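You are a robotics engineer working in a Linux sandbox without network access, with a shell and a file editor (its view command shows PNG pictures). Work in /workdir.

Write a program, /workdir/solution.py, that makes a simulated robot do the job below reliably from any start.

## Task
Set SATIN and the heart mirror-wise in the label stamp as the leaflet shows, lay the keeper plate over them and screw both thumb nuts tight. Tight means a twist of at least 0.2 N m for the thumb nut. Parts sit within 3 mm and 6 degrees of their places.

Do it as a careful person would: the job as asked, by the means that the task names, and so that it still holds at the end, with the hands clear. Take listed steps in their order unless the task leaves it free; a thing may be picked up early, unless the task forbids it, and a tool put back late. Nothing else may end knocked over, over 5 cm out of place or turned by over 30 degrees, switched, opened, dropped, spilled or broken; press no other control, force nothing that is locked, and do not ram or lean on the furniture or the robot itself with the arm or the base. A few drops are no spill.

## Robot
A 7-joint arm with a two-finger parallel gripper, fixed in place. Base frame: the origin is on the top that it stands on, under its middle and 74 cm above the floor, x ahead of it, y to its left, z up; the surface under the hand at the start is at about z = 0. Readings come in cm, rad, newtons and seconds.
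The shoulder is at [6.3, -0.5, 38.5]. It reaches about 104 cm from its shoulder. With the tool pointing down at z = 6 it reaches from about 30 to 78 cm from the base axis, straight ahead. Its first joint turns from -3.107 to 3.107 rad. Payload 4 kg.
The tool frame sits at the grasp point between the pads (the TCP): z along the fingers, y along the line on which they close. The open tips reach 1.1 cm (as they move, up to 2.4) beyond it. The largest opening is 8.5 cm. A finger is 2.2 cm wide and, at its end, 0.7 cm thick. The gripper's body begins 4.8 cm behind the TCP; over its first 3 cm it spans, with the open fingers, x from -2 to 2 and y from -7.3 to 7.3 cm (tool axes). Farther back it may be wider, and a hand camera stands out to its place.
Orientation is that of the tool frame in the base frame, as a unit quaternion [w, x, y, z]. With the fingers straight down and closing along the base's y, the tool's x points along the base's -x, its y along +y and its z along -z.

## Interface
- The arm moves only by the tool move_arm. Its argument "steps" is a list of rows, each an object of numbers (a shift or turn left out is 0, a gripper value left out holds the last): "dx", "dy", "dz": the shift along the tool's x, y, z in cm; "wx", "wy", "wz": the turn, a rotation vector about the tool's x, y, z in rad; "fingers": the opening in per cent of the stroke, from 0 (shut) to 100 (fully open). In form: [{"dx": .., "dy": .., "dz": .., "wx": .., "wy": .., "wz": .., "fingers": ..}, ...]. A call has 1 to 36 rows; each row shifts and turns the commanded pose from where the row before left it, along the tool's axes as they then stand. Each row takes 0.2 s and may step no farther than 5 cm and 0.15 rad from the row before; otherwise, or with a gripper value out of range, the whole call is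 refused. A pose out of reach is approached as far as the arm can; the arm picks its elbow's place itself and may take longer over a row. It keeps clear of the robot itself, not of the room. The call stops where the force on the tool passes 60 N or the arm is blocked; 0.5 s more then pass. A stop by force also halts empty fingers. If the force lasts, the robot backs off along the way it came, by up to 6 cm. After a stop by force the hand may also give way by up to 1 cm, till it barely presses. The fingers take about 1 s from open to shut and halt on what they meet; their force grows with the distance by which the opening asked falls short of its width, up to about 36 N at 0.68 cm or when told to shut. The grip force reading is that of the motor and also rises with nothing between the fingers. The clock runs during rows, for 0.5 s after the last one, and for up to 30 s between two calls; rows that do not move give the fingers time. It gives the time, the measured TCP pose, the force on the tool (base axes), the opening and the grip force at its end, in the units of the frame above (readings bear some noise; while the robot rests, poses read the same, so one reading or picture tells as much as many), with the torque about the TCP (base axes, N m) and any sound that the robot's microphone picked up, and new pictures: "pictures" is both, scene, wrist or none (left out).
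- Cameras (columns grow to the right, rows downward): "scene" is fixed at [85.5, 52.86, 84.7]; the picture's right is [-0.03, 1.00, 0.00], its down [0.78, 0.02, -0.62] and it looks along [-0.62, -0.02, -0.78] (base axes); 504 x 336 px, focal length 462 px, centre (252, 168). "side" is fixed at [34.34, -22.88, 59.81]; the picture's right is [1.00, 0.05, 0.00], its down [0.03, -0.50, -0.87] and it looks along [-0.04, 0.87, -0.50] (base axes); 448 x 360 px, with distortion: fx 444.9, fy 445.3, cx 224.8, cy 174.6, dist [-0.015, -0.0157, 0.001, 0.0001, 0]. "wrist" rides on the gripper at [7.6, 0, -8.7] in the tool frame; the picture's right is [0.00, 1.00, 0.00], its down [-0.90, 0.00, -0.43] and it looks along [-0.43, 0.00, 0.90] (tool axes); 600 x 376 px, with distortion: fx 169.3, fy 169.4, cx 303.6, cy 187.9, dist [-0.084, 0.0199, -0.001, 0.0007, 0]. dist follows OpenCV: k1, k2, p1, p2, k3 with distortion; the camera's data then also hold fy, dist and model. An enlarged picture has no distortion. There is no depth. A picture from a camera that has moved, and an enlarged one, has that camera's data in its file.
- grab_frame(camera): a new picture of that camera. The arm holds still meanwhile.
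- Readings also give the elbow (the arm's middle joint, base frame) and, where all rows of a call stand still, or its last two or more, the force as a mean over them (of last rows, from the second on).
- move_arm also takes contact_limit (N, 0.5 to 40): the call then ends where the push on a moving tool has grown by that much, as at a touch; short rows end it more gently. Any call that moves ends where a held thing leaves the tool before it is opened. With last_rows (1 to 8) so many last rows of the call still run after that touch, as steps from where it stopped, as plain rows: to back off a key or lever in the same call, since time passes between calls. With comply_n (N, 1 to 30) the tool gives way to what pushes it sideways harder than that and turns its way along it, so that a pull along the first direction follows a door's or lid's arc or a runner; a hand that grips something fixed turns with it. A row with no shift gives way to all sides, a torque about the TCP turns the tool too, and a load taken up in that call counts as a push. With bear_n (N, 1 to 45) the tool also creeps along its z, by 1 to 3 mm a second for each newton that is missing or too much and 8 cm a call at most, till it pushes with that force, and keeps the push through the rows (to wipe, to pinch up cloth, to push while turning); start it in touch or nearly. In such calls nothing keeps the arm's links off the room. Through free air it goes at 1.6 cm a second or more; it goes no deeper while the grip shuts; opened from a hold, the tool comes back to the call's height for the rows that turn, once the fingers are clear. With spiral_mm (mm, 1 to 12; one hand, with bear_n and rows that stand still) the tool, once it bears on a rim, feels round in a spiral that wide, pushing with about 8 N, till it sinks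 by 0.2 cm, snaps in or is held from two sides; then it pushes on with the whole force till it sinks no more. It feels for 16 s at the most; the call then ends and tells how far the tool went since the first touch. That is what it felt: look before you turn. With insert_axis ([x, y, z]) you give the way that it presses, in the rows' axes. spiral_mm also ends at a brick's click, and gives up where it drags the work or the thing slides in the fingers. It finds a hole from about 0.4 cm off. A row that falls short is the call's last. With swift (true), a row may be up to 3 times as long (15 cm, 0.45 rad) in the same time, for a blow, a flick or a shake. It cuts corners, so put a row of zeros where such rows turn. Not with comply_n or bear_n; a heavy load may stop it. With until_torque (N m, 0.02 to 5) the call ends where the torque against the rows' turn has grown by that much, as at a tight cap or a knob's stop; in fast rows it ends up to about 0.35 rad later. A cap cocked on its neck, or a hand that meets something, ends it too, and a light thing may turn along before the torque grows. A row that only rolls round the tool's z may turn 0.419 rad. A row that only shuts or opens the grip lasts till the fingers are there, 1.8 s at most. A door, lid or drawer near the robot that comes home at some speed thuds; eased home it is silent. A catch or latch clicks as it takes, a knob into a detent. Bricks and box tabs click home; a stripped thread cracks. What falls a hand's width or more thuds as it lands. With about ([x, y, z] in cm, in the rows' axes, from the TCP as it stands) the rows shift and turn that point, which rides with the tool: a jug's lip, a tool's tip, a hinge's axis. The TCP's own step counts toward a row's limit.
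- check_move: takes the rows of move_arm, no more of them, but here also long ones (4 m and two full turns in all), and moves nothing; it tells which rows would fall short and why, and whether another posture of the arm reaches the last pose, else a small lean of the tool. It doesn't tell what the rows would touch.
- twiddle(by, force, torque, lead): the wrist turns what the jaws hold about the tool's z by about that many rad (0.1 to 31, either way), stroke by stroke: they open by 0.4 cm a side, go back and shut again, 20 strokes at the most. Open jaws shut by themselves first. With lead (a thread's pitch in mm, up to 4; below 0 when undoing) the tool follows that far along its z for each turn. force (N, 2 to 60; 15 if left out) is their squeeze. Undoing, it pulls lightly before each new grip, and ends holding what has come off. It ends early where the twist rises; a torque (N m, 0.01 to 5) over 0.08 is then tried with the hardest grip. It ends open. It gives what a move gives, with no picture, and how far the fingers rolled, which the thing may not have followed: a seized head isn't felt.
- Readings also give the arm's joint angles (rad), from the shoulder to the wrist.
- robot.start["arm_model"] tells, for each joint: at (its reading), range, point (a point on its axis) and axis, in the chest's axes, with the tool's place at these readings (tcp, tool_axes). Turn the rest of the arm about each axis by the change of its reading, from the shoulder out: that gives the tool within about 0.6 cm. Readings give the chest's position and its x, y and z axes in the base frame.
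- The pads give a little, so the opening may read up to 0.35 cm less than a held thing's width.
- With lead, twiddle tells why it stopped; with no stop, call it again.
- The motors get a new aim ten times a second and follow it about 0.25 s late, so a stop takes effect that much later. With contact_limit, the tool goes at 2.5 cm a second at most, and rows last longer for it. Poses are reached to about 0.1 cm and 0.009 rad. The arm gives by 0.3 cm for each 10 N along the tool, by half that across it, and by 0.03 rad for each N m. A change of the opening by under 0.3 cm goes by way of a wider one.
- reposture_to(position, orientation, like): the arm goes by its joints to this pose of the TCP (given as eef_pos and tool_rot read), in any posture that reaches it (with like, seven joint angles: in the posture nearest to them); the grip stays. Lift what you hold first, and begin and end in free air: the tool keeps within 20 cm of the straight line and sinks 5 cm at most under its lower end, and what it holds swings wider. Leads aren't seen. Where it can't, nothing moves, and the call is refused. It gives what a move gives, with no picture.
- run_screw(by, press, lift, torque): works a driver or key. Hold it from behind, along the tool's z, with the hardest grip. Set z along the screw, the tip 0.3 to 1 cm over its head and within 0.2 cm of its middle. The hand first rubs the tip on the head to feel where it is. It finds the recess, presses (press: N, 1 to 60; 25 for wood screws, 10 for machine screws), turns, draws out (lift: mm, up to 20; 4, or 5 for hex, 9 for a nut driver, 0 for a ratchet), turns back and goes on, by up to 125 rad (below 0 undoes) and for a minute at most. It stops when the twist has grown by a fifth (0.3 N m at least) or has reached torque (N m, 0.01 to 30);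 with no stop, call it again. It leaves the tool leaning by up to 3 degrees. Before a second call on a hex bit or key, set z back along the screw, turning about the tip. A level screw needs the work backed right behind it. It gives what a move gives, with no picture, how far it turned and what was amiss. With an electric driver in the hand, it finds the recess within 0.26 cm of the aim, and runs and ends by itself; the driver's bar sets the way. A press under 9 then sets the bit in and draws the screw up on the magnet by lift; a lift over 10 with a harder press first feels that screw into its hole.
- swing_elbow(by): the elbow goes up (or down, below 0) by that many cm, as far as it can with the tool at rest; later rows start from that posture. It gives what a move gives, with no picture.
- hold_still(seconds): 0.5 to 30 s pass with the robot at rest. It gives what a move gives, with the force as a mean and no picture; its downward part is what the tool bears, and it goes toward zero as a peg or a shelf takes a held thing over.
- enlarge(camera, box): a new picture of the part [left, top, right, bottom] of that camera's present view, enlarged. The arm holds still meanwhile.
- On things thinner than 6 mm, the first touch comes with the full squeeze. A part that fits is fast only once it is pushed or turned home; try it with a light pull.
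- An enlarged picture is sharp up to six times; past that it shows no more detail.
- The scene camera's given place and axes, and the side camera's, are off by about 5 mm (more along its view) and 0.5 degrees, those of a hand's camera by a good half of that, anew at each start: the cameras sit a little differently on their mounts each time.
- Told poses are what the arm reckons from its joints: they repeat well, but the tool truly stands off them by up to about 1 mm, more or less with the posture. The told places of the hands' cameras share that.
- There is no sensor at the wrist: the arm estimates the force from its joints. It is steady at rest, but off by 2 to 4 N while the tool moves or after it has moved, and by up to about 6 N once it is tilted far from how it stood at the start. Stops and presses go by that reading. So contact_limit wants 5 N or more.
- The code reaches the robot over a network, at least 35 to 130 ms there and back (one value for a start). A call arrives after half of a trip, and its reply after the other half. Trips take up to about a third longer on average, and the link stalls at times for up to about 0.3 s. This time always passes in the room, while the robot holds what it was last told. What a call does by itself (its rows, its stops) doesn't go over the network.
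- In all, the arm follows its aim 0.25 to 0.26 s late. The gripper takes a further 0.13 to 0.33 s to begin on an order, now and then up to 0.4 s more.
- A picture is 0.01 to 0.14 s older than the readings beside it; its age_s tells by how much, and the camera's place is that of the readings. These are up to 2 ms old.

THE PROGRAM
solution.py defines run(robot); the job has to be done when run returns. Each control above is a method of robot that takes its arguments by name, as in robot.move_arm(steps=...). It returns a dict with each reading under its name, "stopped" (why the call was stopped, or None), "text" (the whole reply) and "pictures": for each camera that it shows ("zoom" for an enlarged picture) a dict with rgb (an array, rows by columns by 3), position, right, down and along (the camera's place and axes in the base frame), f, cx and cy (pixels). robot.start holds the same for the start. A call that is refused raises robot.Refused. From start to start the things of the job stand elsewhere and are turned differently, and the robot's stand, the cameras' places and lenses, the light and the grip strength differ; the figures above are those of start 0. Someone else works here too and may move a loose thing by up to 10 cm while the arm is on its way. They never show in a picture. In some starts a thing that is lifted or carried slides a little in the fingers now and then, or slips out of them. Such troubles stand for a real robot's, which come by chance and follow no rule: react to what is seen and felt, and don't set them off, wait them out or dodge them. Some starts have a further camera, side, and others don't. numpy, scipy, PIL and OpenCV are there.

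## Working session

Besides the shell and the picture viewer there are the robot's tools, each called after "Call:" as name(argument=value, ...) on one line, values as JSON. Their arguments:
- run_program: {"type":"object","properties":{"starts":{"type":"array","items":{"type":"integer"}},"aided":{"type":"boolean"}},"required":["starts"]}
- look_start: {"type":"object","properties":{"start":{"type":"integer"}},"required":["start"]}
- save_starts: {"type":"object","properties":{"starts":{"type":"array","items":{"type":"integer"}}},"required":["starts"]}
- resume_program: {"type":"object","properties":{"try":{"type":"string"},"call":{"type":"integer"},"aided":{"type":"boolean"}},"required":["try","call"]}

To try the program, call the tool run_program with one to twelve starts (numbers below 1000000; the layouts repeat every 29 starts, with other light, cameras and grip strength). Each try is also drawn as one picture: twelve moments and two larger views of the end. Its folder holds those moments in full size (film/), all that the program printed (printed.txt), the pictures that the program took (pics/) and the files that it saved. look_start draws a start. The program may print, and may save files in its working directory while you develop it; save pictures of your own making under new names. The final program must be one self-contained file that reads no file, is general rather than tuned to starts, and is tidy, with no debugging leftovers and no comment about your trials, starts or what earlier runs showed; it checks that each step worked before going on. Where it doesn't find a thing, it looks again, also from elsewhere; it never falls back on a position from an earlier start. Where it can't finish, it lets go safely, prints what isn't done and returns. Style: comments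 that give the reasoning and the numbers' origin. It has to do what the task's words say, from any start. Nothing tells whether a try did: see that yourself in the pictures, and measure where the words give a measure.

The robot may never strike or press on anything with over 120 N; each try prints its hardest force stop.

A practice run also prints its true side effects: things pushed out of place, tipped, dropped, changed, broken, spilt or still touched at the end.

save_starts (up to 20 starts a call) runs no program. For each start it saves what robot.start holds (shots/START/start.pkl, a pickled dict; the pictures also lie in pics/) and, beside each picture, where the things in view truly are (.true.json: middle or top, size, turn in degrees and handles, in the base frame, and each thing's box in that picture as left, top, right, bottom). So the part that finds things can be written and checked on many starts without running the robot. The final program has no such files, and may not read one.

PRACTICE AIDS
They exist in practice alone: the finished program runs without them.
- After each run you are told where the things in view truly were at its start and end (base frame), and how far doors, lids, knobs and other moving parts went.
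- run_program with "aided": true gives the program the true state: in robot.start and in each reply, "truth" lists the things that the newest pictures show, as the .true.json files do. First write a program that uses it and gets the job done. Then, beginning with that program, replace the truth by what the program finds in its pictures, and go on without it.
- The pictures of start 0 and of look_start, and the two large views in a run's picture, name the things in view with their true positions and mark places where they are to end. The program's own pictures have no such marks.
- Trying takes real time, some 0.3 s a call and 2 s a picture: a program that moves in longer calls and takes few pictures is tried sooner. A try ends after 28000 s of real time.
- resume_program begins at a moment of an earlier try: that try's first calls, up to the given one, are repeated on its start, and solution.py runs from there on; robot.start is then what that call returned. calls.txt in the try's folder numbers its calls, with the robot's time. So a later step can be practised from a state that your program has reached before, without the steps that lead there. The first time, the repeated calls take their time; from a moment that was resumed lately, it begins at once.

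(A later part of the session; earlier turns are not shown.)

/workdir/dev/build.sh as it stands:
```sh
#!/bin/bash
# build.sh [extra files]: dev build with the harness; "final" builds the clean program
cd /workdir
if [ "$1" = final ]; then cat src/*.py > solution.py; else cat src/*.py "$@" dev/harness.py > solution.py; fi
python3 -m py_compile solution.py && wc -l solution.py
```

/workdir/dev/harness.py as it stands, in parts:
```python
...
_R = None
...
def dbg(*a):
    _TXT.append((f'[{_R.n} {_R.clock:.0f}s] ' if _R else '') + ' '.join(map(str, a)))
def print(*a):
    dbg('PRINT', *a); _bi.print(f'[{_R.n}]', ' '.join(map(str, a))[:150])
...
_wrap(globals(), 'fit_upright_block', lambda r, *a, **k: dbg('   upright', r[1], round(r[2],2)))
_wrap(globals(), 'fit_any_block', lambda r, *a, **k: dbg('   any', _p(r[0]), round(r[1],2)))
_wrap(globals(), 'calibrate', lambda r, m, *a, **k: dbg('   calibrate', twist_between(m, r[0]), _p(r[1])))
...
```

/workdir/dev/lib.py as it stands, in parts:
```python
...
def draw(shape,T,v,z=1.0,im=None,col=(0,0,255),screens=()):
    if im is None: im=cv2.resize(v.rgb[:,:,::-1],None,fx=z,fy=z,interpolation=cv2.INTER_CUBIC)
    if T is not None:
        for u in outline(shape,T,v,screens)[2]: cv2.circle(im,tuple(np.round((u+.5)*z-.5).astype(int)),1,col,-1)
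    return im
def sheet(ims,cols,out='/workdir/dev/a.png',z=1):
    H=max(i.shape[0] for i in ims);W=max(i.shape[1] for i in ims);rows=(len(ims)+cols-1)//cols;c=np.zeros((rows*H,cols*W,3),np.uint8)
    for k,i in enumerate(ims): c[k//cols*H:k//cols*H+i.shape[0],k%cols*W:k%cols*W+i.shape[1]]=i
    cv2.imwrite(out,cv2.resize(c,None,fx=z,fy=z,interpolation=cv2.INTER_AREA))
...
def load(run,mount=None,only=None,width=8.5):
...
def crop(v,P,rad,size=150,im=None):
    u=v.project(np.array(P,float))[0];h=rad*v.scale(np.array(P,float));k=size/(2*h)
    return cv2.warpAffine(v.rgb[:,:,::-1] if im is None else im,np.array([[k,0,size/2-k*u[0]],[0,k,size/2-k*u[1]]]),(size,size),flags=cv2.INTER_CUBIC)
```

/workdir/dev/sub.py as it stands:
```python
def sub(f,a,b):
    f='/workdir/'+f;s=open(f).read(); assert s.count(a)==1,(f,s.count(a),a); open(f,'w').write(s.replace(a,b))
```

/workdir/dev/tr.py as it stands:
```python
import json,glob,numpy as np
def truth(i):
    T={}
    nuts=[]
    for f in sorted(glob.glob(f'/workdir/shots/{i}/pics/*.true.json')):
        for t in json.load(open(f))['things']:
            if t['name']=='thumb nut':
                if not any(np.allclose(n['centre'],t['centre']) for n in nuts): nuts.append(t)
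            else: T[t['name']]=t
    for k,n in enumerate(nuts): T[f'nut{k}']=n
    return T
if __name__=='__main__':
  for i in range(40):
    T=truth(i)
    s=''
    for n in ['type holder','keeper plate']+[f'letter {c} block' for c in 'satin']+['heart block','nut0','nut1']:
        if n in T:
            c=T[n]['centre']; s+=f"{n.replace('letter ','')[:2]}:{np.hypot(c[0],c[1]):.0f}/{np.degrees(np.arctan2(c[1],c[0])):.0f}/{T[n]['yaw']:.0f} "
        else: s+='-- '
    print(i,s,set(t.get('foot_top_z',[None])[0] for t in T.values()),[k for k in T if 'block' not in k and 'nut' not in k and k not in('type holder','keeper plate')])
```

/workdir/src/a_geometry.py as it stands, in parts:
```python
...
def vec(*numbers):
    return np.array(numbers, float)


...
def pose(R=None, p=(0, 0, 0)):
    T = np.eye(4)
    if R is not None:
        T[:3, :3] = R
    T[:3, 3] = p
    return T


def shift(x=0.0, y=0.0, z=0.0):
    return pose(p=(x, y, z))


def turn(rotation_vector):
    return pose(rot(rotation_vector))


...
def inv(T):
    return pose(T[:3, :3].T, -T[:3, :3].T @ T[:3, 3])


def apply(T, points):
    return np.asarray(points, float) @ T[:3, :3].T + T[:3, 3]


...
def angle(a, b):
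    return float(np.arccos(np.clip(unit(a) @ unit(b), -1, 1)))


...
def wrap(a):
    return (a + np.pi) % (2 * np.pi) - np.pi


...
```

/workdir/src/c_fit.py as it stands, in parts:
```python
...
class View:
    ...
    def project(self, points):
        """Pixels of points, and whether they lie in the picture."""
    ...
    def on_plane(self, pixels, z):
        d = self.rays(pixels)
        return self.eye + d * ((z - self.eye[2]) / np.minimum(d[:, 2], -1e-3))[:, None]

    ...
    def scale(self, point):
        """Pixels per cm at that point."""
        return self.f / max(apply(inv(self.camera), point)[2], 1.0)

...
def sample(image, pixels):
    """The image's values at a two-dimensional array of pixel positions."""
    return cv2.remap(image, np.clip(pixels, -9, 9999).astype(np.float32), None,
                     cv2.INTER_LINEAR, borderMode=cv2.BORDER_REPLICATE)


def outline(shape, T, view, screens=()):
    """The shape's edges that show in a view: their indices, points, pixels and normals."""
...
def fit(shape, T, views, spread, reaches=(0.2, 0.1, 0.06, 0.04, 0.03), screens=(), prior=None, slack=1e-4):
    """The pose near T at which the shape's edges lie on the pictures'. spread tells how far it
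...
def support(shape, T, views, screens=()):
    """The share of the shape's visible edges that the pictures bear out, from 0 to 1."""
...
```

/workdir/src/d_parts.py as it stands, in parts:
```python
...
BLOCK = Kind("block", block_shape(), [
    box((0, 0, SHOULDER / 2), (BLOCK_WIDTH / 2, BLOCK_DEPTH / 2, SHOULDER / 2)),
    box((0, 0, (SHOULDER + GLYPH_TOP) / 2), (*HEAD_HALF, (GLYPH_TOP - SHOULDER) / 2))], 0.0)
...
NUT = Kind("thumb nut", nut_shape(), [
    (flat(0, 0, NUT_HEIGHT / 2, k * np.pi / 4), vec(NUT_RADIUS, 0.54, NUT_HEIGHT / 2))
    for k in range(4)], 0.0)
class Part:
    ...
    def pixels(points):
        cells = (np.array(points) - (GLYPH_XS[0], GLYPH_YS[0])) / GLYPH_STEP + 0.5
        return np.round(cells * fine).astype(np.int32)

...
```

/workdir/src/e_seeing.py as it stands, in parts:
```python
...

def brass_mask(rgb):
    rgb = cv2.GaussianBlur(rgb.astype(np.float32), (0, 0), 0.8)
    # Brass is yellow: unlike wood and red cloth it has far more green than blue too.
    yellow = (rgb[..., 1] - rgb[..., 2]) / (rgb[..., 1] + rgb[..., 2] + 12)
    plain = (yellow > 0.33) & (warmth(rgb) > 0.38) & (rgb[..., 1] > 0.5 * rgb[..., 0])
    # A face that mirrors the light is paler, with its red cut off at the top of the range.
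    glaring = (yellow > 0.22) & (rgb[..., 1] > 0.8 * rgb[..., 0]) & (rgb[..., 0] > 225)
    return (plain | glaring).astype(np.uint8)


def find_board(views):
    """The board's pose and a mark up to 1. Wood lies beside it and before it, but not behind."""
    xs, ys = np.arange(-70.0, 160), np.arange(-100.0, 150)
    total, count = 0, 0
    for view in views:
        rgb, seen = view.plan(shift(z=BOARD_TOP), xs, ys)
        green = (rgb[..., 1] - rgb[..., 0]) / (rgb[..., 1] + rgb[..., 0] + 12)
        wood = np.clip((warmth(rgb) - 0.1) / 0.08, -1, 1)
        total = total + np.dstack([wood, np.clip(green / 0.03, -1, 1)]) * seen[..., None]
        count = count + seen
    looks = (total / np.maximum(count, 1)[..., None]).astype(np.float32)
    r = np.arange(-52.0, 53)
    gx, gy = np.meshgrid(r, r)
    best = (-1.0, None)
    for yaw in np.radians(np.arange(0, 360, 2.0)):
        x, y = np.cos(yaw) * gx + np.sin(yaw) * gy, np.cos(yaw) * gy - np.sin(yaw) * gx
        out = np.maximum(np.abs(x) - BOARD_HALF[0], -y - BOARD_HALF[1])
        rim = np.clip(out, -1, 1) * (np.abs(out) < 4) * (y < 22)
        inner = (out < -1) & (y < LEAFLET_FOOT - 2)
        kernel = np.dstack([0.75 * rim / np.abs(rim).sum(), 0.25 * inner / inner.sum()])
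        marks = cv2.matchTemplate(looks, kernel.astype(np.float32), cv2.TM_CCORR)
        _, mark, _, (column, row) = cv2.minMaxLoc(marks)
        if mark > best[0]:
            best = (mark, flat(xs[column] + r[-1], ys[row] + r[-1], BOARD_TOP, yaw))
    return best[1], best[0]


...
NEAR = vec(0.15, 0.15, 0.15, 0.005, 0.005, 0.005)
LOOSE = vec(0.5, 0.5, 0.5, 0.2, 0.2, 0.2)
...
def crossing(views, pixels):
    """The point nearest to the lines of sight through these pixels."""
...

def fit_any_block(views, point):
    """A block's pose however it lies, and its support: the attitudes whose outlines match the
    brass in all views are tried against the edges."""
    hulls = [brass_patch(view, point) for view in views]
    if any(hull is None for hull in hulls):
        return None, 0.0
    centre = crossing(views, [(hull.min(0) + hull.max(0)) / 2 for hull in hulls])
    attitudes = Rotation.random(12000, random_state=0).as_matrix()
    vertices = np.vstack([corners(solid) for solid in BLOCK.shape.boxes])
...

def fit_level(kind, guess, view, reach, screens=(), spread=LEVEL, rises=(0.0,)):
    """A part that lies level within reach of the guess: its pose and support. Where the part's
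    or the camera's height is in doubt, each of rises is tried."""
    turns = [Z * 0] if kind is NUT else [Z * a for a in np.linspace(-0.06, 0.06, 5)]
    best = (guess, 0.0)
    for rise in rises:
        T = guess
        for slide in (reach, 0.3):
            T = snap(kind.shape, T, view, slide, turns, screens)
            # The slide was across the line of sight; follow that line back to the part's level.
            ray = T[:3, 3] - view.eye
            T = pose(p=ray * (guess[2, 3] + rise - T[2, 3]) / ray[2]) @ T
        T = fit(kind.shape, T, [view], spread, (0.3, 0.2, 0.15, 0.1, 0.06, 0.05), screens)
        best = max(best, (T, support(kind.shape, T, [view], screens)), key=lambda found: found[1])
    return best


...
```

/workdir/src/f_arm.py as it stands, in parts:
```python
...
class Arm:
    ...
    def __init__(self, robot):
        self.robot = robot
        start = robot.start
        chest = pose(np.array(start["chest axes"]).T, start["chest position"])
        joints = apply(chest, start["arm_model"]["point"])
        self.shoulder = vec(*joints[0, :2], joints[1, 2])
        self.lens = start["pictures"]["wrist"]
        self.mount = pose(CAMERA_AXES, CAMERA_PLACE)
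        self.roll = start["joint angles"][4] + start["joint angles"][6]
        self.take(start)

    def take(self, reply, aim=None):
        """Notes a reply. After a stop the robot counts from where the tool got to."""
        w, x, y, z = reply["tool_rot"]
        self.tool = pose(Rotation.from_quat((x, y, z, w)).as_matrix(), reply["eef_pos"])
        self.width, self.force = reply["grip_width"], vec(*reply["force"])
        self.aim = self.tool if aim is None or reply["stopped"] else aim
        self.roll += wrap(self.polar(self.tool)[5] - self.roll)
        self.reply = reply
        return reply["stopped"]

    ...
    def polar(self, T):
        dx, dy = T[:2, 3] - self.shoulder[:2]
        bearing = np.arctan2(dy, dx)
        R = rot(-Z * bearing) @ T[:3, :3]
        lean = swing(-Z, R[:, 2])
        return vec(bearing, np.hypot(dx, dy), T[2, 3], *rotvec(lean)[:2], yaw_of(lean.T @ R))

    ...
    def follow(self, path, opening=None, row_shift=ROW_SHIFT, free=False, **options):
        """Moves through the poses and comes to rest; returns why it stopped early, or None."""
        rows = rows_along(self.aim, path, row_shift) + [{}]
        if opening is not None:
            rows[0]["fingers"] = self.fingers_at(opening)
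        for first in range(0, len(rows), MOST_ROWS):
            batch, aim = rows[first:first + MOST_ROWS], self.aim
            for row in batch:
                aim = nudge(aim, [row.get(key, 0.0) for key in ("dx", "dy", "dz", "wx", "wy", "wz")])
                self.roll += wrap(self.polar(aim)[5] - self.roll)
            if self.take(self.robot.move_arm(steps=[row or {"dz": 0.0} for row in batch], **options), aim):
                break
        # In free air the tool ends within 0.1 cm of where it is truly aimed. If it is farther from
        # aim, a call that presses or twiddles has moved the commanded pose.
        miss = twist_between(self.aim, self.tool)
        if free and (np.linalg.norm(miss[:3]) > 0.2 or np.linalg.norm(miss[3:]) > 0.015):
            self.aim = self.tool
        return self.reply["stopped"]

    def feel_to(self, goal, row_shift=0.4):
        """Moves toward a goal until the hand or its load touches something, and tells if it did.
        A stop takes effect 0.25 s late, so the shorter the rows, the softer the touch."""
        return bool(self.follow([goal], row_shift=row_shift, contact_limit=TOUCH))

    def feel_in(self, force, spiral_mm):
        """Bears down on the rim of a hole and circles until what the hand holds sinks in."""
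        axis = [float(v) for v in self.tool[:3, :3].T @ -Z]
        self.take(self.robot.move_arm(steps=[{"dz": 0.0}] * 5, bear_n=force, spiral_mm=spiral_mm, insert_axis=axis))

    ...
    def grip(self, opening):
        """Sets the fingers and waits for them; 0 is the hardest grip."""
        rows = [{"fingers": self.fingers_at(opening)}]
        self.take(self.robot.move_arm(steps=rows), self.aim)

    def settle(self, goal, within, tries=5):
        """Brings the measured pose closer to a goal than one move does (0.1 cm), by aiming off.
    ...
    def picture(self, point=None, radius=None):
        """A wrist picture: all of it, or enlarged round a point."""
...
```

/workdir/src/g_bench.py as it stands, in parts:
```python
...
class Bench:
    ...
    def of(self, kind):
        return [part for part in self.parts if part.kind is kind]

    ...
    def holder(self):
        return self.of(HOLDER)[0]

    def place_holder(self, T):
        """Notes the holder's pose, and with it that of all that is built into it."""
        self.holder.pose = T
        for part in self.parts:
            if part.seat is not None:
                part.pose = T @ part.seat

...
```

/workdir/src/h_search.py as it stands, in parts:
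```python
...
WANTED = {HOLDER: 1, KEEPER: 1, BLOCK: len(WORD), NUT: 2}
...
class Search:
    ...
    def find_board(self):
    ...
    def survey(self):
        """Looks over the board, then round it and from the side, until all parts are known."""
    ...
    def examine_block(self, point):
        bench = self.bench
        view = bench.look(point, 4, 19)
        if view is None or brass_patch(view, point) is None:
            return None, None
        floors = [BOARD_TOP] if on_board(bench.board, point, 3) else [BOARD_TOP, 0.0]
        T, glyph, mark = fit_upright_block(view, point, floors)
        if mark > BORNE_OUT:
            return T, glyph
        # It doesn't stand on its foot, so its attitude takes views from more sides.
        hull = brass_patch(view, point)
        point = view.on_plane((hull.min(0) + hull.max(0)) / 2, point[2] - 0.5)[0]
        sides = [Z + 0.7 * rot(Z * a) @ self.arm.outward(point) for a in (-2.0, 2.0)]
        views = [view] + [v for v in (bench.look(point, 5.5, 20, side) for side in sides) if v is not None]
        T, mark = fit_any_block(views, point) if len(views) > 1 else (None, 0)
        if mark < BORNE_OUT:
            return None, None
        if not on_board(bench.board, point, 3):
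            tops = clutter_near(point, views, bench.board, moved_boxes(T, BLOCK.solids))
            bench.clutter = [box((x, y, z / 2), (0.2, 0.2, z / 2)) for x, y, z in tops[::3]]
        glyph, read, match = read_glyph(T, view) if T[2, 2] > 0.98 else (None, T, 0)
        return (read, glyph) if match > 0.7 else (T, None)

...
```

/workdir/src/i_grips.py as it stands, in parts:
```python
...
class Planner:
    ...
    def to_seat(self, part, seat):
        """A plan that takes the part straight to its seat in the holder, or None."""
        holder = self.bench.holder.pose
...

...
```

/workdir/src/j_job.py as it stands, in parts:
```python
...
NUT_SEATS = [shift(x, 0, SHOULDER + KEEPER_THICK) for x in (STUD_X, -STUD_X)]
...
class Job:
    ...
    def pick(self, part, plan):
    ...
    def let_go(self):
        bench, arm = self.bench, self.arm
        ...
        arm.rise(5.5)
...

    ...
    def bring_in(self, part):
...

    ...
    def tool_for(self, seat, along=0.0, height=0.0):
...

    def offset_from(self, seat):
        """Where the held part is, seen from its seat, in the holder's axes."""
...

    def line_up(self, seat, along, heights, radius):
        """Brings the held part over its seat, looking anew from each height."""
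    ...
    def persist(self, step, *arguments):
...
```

View /workdir/dev/a.png

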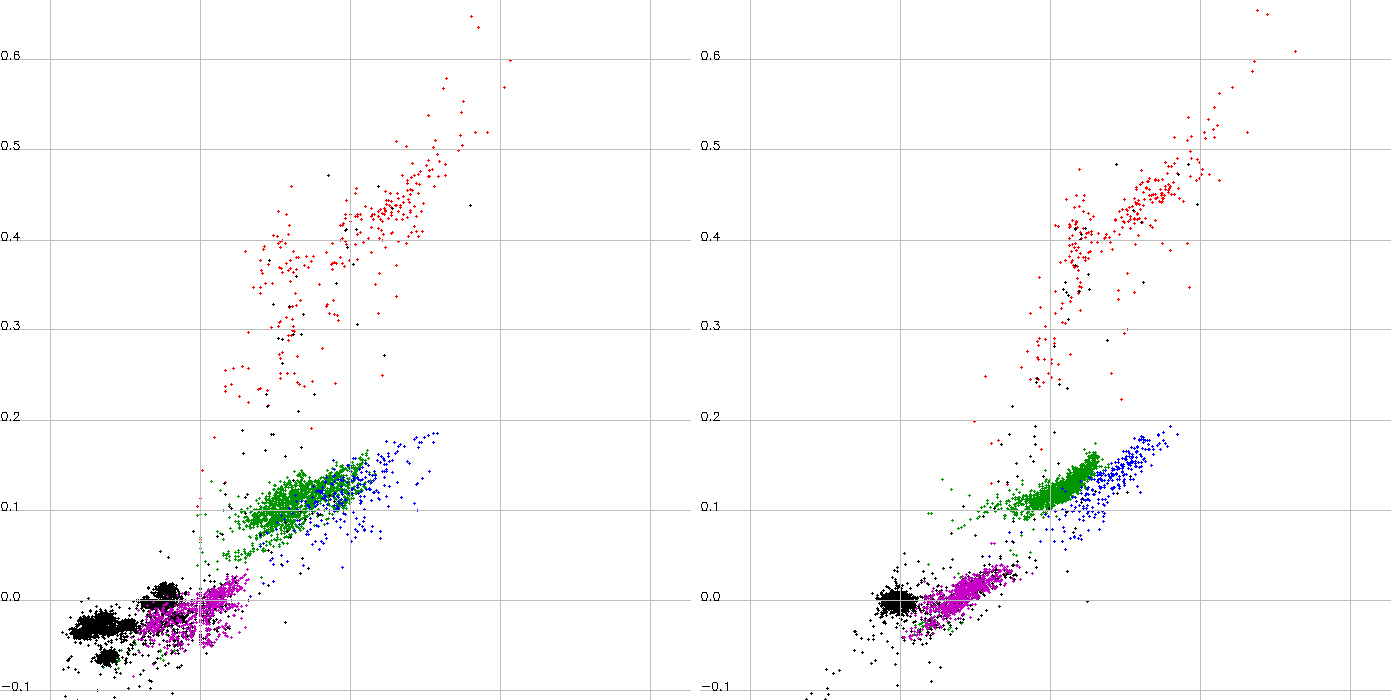

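```bash
cd /workdir; python3 - <<'E'
exec(open('dev/sub.py').read())
s=open('src/e_seeing.py').read()
a=s.index('def brass_mask');b=s.index('def find_board')
s=s[:a]+'''def brass_mask(rgb):
    """Brass is yellow. Wood and cloth have about as much more green than blue as they have more
    red than green (wood up to 0.08 more); brass has 0.15 and more, unless it glares."""
    red, green, blue = cv2.GaussianBlur(rgb.astype(np.float32), (0, 0), 0.8).transpose(2, 0, 1)
    yellow, orange = (green - blue) / (green + blue + 12), (red - green) / (red + green + 12)
    needed = np.where(np.minimum(red, green) > 240, 0.08, 0.125)
    return ((yellow - np.abs(orange) > needed) & (orange < 0.25)).astype(np.uint8)


'''+s[b:]
a=s.index('def fit_any_block');b=s.index('def fit_level')
s=s[:a]+'''def edge_windows(view, point, reach):
    """For sliding an outline over a view, within reach of a point. Gives a function that turns
    the outline's pixels and normals into a map of marks, and the slide of each cell in pixels."""
    cell = 0.1 * view.scale(point)
    half, slides = 32 + round(reach / 0.1), round(reach / 0.1)
    corner = view.project(point)[0] - half * cell
    fine = np.stack(np.meshgrid(*[np.arange(0, 2 * half + 1, 0.5)] * 2), -1) * cell + corner
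    tone = sample(cv2.GaussianBlur(view.tone, (0, 0), 0.3 * cell), fine)
    gx, gy = (cv2.Sobel(tone, cv2.CV_32F, *order) / 8 for order in ((1, 0), (0, 1)))
    total = (gx * gx + gy * gy).sum(2)
    maps = []
    for a in np.arange(12) * np.pi / 12:
        across = ((gx * np.cos(a) + gy * np.sin(a)) ** 2).sum(2)
        mark = ((across / (total + 1e-3)) ** 6 * total / (total + 25)).astype(np.float32)
        maps.append(cv2.GaussianBlur(cv2.dilate(mark, np.ones((3, 3))), (0, 0), 1.5)[::2, ::2])
    windows = np.lib.stride_tricks.sliding_window_view(np.array(maps), (2 * slides + 1,) * 2, (1, 2))

    def best_slide(u, normals):
        columns, rows = np.clip(np.round((u - corner) / cell).astype(int) - slides, 0, windows.shape[1] - 1).T
        bins = np.round(np.arctan2(normals[:, 1], normals[:, 0]) * 12 / np.pi).astype(int) % 12
        marks = windows[bins, rows, columns].sum(0) / (len(u) + 20)
        _, mark, _, at = cv2.minMaxLoc(marks)
        return mark, (vec(*at) - slides) * cell

    return best_slide


def fit_tumbled(kind, views, point, screens, possible):
    """The pose of a small part near a point, however it lies, and its support. Thousands of
    attitudes are slid over the first view, the best of them over the others, and the best of
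    those are fitted; possible tells whether a pose can be."""
    attitudes = list(Rotation.random(6000 if kind is BLOCK else 1200, random_state=0).as_matrix())
    found = [[0.0, R, []] for R in attitudes]
    for view in views:
        best_slide, middle = edge_windows(view, point, 1.4), view.project(point)[0]
        for item in found:
            _, _, u, normals = outline(kind.shape, pose(item[1], point) @ shift(*-kind.middle), view)
            mark, slide = best_slide(u, normals) if len(u) else (0.0, 0.0)
            item[0] += mark
            item[2].append(middle + slide)
        found = sorted(found, key=lambda item: -item[0])[:500]
    best, tried = (None, 0.0), []
    for _, R, middles in found:
        if len(tried) == 30 or any(R[:, 2] @ Q[:, 2] > 0.98 and (kind is NUT or abs(R[:, 0] @ Q[:, 0]) > 0.98) for Q in tried):
            continue
        tried.append(R)
        T = pose(R, crossing(views, middles)) @ shift(*-kind.middle)
        # The views disagree by a millimetre or two, so each is judged on its own.
        T = fit(kind.shape, T, views, LOOSE, (0.3, 0.25, 0.2, 0.15, 0.1, 0.06), screens, slack=0.1)
        mark = np.mean([support(kind.shape, fit(kind.shape, T, [view], NEAR, (0.2, 0.1, 0.06), screens), [view], screens)
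                        for view in views])
        if mark > best[1] and possible(T):
            best = (T, float(mark))
    return best


'''+s[b:]
open('src/e_seeing.py','w').write(s)
E
cat > dev/t_tumble.py <<'E'
exec(open('/workdir/dev/lib.py').read())
mounts=pickle.load(open('/tmp/mounts.pkl','rb'))
cases=[('010_start16',[138,140,142],(44.9,40,2)),('010_start16',[277,279,281],(48,30.9,2)),('010_start16',[299,301,303],(48,30.9,2)),('012_start7',[26,28,30],(46.7,18,2.7)),('012_start7',[91,93,95],(44.5,18.7,2.4)),('012_start7',[99,101,103],(44.5,18.7,2.4)),('011_start2',[178,180,182],(57.2,7.2,2))]
for st in (5,10,13,18,23):
    for n,t in truth(st).items():
        if 'block' in n and t['tilt']>3: cases.append((f'009_start{st}',None,t['centre'],t['tilt']))
ims=[];rng=np.random.default_rng(1)
for run,only,p,*tilt in cases:
    p=vec(*p);V=load(run,mounts.get(run),only=only or range(13,90))
    if only is None: V=[v for v in V if np.linalg.norm(v.on_plane((300,188),p[2])[0]-p)<3.5 and np.linalg.norm(v.eye-p)<24][:3]
    if len(V)<2: print(run,'no views');continue
    t0=time.time();T,m=fit_tumbled(BLOCK,V,p+rng.uniform(-.6,.6,3),[],lambda T:True)
    print(run,len(V),round(m,2),apply(T,BLOCK.middle)-p,'tilt',round(np.degrees(angle(T[:3,2],Z))),tilt,'low',round(apply(T,BLOCK.hull)[:,2].min(),2),round(time.time()-t0,1),'s')
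    for v in (V+V)[:3]: ims.append(crop(v,p,3,200,draw(BLOCK.shape,T,v)))
sheet(ims,9)
E
python3 dev/t_tumble.py
```

```text
010_start16 3 0.85 [-1.504  0.837 -0.141] tilt 92 [] low 1.04 4.6 s
010_start16 3 0.85 [ 0.044  0.049 -0.112] tilt 89 [] low 1.05 4.7 s
010_start16 3 0.86 [ 0.022  0.061 -0.153] tilt 89 [] low 1.01 4.6 s
012_start7 3 0.73 [ 0.052 -0.024  0.071] tilt 1 [] low 1.24 4.5 s
012_start7 3 0.82 [ 0.14   0.042 -0.03 ] tilt 89 [] low 1.13 4.4 s
012_start7 3 0.78 [ 0.089  0.019 -0.042] tilt 88 [] low 1.11 4.0 s
011_start2 3 0.57 [ 0.513  0.12  -0.019] tilt 90 [] low 1.15 4.3 s
009_start5 3 0.76 [ 0.06   0.099 -0.063] tilt 81 [80] low -0.14 4.2 s
009_start10 3 0.61 [-0.016 -0.056  0.004] tilt 54 [58] low -0.15 4.4 s
009_start13 3 0.69 [ 0.006 -0.097 -0.024] tilt 67 [66] low -0.03 4.3 s
009_start18 3 0.69 [ 0.032  0.025 -0.134] tilt 68 [68] low -0.12 4.1 s
009_start23 3 0.71 [-0.008 -0.046 -0.06 ] tilt 68 [68] low -0.17 4.3 s
```

View /workdir/dev/a.png

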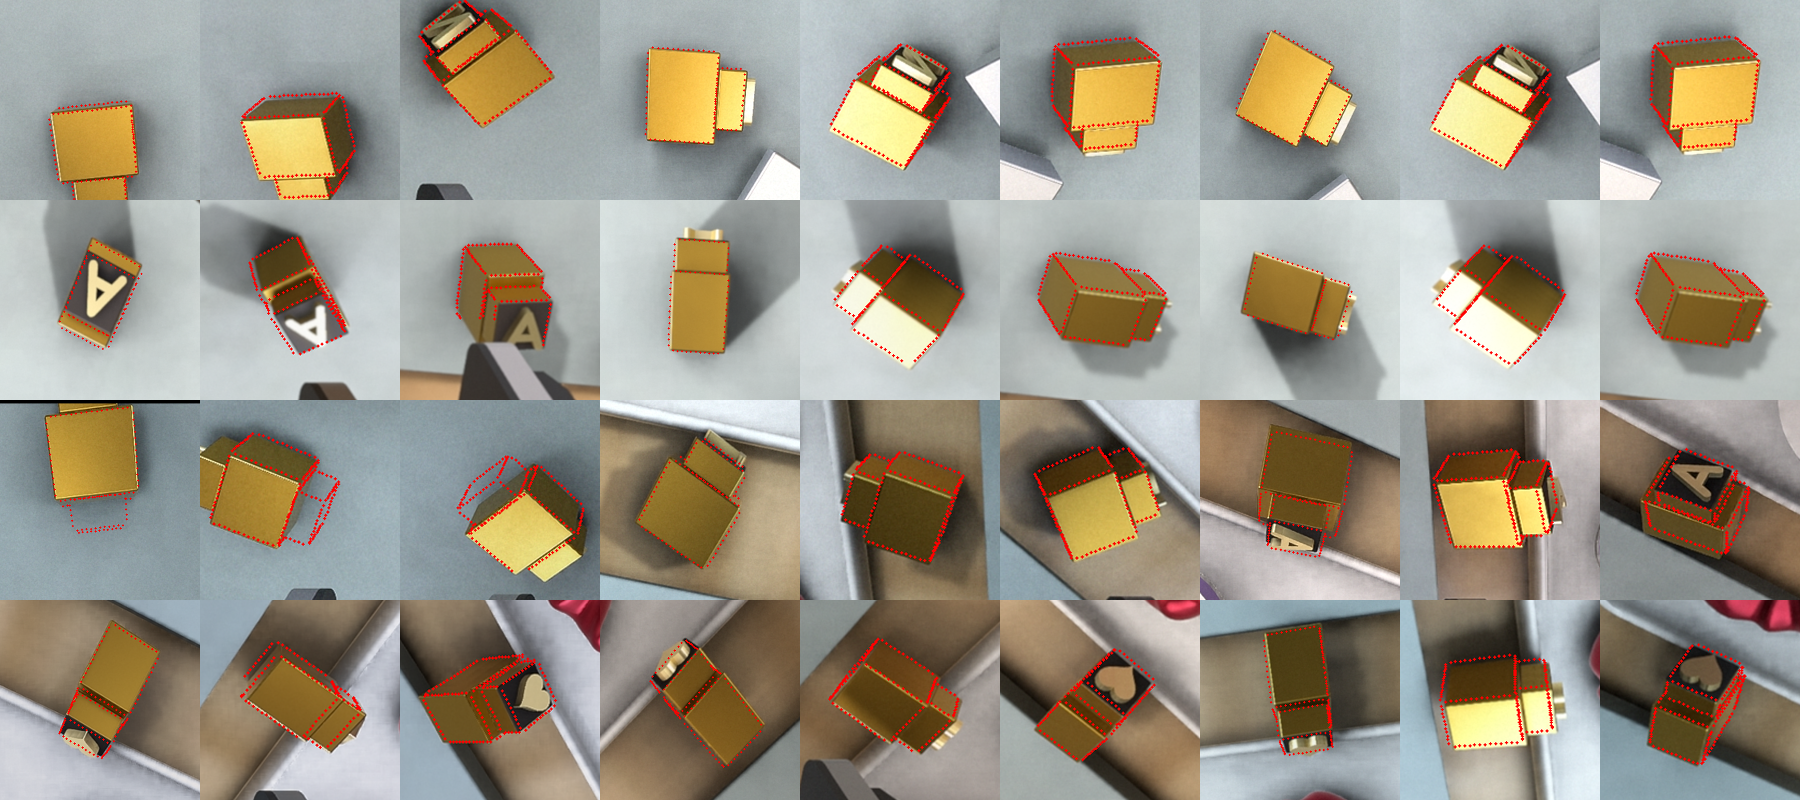

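```bash
cd /workdir; python3 - <<'E'
exec(open('dev/sub.py').read())
sub('src/f_arm.py','''        self.roll = start["joint angles"][4] + start["joint angles"][6]
''','')
sub('src/f_arm.py','''        self.roll += wrap(self.polar(self.tool)[5] - self.roll)
        self.reply = reply
''','''        # The fifth and seventh joints together tell which way round the hand is wound.
        wound = reply["joint angles"][4] + reply["joint angles"][6]
        self.roll = wound + wrap(self.polar(self.tool)[5] - wound)
        self.reply = reply
''')
sub('src/f_arm.py','''                self.roll += wrap(self.polar(aim)[5] - self.roll)
''','')
sub('src/h_search.py','T, mark = fit_any_block(views, point) if','T, mark = fit_tumbled(BLOCK, views, point, [], lambda T: True) if')
s=open('dev/harness.py').read().replace("'fit_any_block'","'fit_tumbled'");open('dev/harness.py','w').write(s)
E
cat > dev/x_thread.py <<'E'
def _do(self):
    bench, arm = self.bench, self.arm
    self.search.find_board()
    WANTED[BLOCK] = 6
    self.search.survey()
    variant = int(abs(bench.holder.pose[1, 3]) > 10)
    for i in range(2):
        nut = [n for n in bench.of(NUT) if n.seat is None][0]
        def get():
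            plan = self.planner.to_seat(nut, NUT_SEATS[i])
            if plan is None:
                self.bring_in(nut); plan = self.planner.to_seat(nut, NUT_SEATS[i])
            self.pick(nut, plan)
            T = plan.target @ plan.grip.tool
            seat = inv(bench.holder.pose) @ plan.target @ turn(Z * (2.0 - arm.polar(T)[5]))
            self.line_up(seat, 0, (3.8, 1.7), 3)
            return seat
        seat = self.persist(get)
        off = 0.0 if i == 0 else 0.12
        arm.settle(self.tool_for(seat, off, 1.5), vec(0.03, 0.03, 0.1, 0.02, 0.02, 0.1))
        def st(tag): dbg('  ', tag, self.offset_from(seat), 'roll', round(arm.roll, 2), 'F', arm.force, 'T', arm.reply['torque'], 'w', arm.width, arm.reply['grasp_force'], arm.reply['stopped'], arm.reply.get('sound'))
        st('over')
        arm.feel_to(shift(z=-1.5) @ arm.aim, 0.1); st('down')
        bench.picture(bench.held.middle, 3)
        if i == 1:
            arm.feel_in(6, 2); st('felt'); dbg(arm.reply['text'].replace('\n', '|'))
        if variant == 0 or i == 0:
          for k in range(4 if i == 0 else 2):
            for h in range(2):
                arm.take(arm.robot.move_arm(steps=[{'wz': 0.4}] * 5 + [{'wz': 0.0}], bear_n=5, until_torque=0.15)); st('turn')
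            arm.take(arm.robot.move_arm(steps=[{'fingers': 42.0}])); st('open')
            arm.take(arm.robot.move_arm(steps=[{'wz': -0.4}] * 10 + [{'wz': 0.0}])); st('back')
            bench.picture(apply(bench.holder.pose, seat[:3, 3]) + 2 * Z, 3)
            dbg([(t['centre'], t['yaw'], t['tilt']) for t in _R.last_truth if 'nut' in t['name']])
            arm.take(arm.robot.move_arm(steps=[{'fingers': 0.0}])); st('shut')
        for k in range(3 if i == 0 else 2):
            arm.take(arm.robot.twiddle(by=25, torque=0.3, lead=1.25 if variant == 0 else 2.0)); st('twiddle')
            dbg(arm.reply['text'].split('chest axes')[1].replace('\n', '|')[50:])
            bench.picture(apply(bench.holder.pose, seat[:3, 3]) + 2 * Z, 3)
            dbg([(t['centre'], t['yaw'], t['tilt']) for t in _R.last_truth if 'nut' in t['name']])
            if arm.reply['stopped']: break
        self.let_go(); nut.seat = seat; bench.place_holder(bench.holder.pose)
Job.do = _do
E
dev/build.sh dev/x_thread.py
```

```text
2093 solution.py
```

Call:
run_program(starts=[2,15], aided=true)

```text
start 2: the program ran to its end; ended at 444 s after 113 calls; force stops 0; side effects: none; picture: runs/013_start2/film.png
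truly, at the start (base frame, cm): type holder middle [53.6, 20.1, 3.9], turned 160.0 degrees; letter s block middle [65.9, 10.6, 2.7], turned 87.0 degrees; letter a block middle [74.5, 20.4, 2.7], turned 154.0 degrees; letter t block middle [57.3, -0.1, 2.7], turned 100.0 degrees; letter i block middle [70.0, 29.0, 2.7], turned -164.0 degrees; letter n block middle [43.3, 0.4, 2.7], turned 27.0 degrees; heart block middle [73.9, 39.1, 2.7], turned -67.0 degrees; keeper plate middle [45.6, -6.0, 2.7], turned -135.0 degrees; thumb nut middle [32.5, -6.6, 2.0], turned 23.0 degrees; thumb nut middle [40.8, 9.8, 2.0], turned 167.0 degrees; stamp kit board middle [64.7, 3.2, 1.2], turned -135.0 degrees
truly, at the end (base frame, cm): type holder middle [53.6, 19.9, 3.9], turned 159.0 degrees; letter s block middle [65.9, 10.6, 2.7], turned 87.0 degrees; letter a block middle [74.5, 20.4, 2.7], turned 154.0 degrees; letter t block middle [57.3, -0.1, 2.7], turned 100.0 degrees; letter i block middle [70.0, 29.0, 2.7], turned -164.0 degrees; letter n block middle [43.3, 0.4, 2.7], turned 27.0 degrees; heart block middle [73.9, 39.1, 2.7], turned -67.0 degrees; keeper plate middle [45.6, -6.0, 2.7], turned -135.0 degrees; thumb nut middle [59.8, 17.5, 6.2], turned -155.0 degrees; thumb nut middle [47.3, 22.4, 6.1], turned -61.0 degrees; stamp kit board middle [64.7, 3.2, 1.2], turned -135.0 degrees; stamp leaflet middle [77.7, -9.8, 14.5], turned -135.0 degrees; red scrunchie middle [86.5, 42.7, 1.4], its own corners [[86.1, 45.5, 1.4], [83.7, 42.7, 1.3], [87.0, 39.8, 1.3], [89.3, 42.2, 1.4]], 71% lying open; ribbon reel middle [92.9, 36.3, 1.5], turned -135.0 degrees; order tray middle [92.6, 42.4, 0.6], turned -135.0 degrees

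start 15: the program ran to its end; ended at 514 s after 128 calls; force stops 0; side effects: none; picture: runs/013_start15/film.png
truly, at the start (base frame, cm): type holder middle [60.5, 2.3, 3.9], turned 129.0 degrees; letter s block middle [56.9, 23.5, 2.7], turned -16.0 degrees; letter a block middle [63.4, 38.0, 2.7], turned 54.0 degrees; letter t block middle [48.2, 24.8, 2.7], turned 165.0 degrees; letter i block middle [81.9, 15.5, 2.7], turned -1.0 degrees; letter n block middle [57.7, -5.0, 2.7], turned 167.0 degrees; heart block middle [60.2, 28.7, 2.7], turned 100.0 degrees; keeper plate middle [46.7, -6.1, 2.7], turned -135.0 degrees; thumb nut middle [73.1, 8.1, 2.0], turned 13.0 degrees; thumb nut middle [30.4, -8.8, 2.0], turned -62.0 degrees
truly, at the end (base frame, cm): type holder middle [60.5, 2.3, 3.9], turned 129.0 degrees; letter s block middle [56.9, 23.5, 2.7], turned -16.0 degrees; letter a block middle [63.4, 38.0, 2.7], turned 54.0 degrees; letter t block middle [48.2, 24.8, 2.7], turned 165.0 degrees; letter i block middle [81.9, 15.5, 2.7], turned -1.0 degrees; letter n block middle [57.7, -5.0, 2.7], turned 167.0 degrees; heart block middle [60.2, 28.8, 2.7], turned 100.0 degrees; keeper plate middle [46.7, -6.1, 2.7], turned -135.0 degrees; thumb nut middle [64.7, -2.9, 6.1], turned 111.0 degrees; thumb nut middle [56.3, 7.5, 6.1], turned 76.0 degrees; stamp kit board middle [65.8, 3.1, 1.2], turned -135.0 degrees; stamp leaflet middle [78.8, -10.0, 14.5], turned -135.0 degrees
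```

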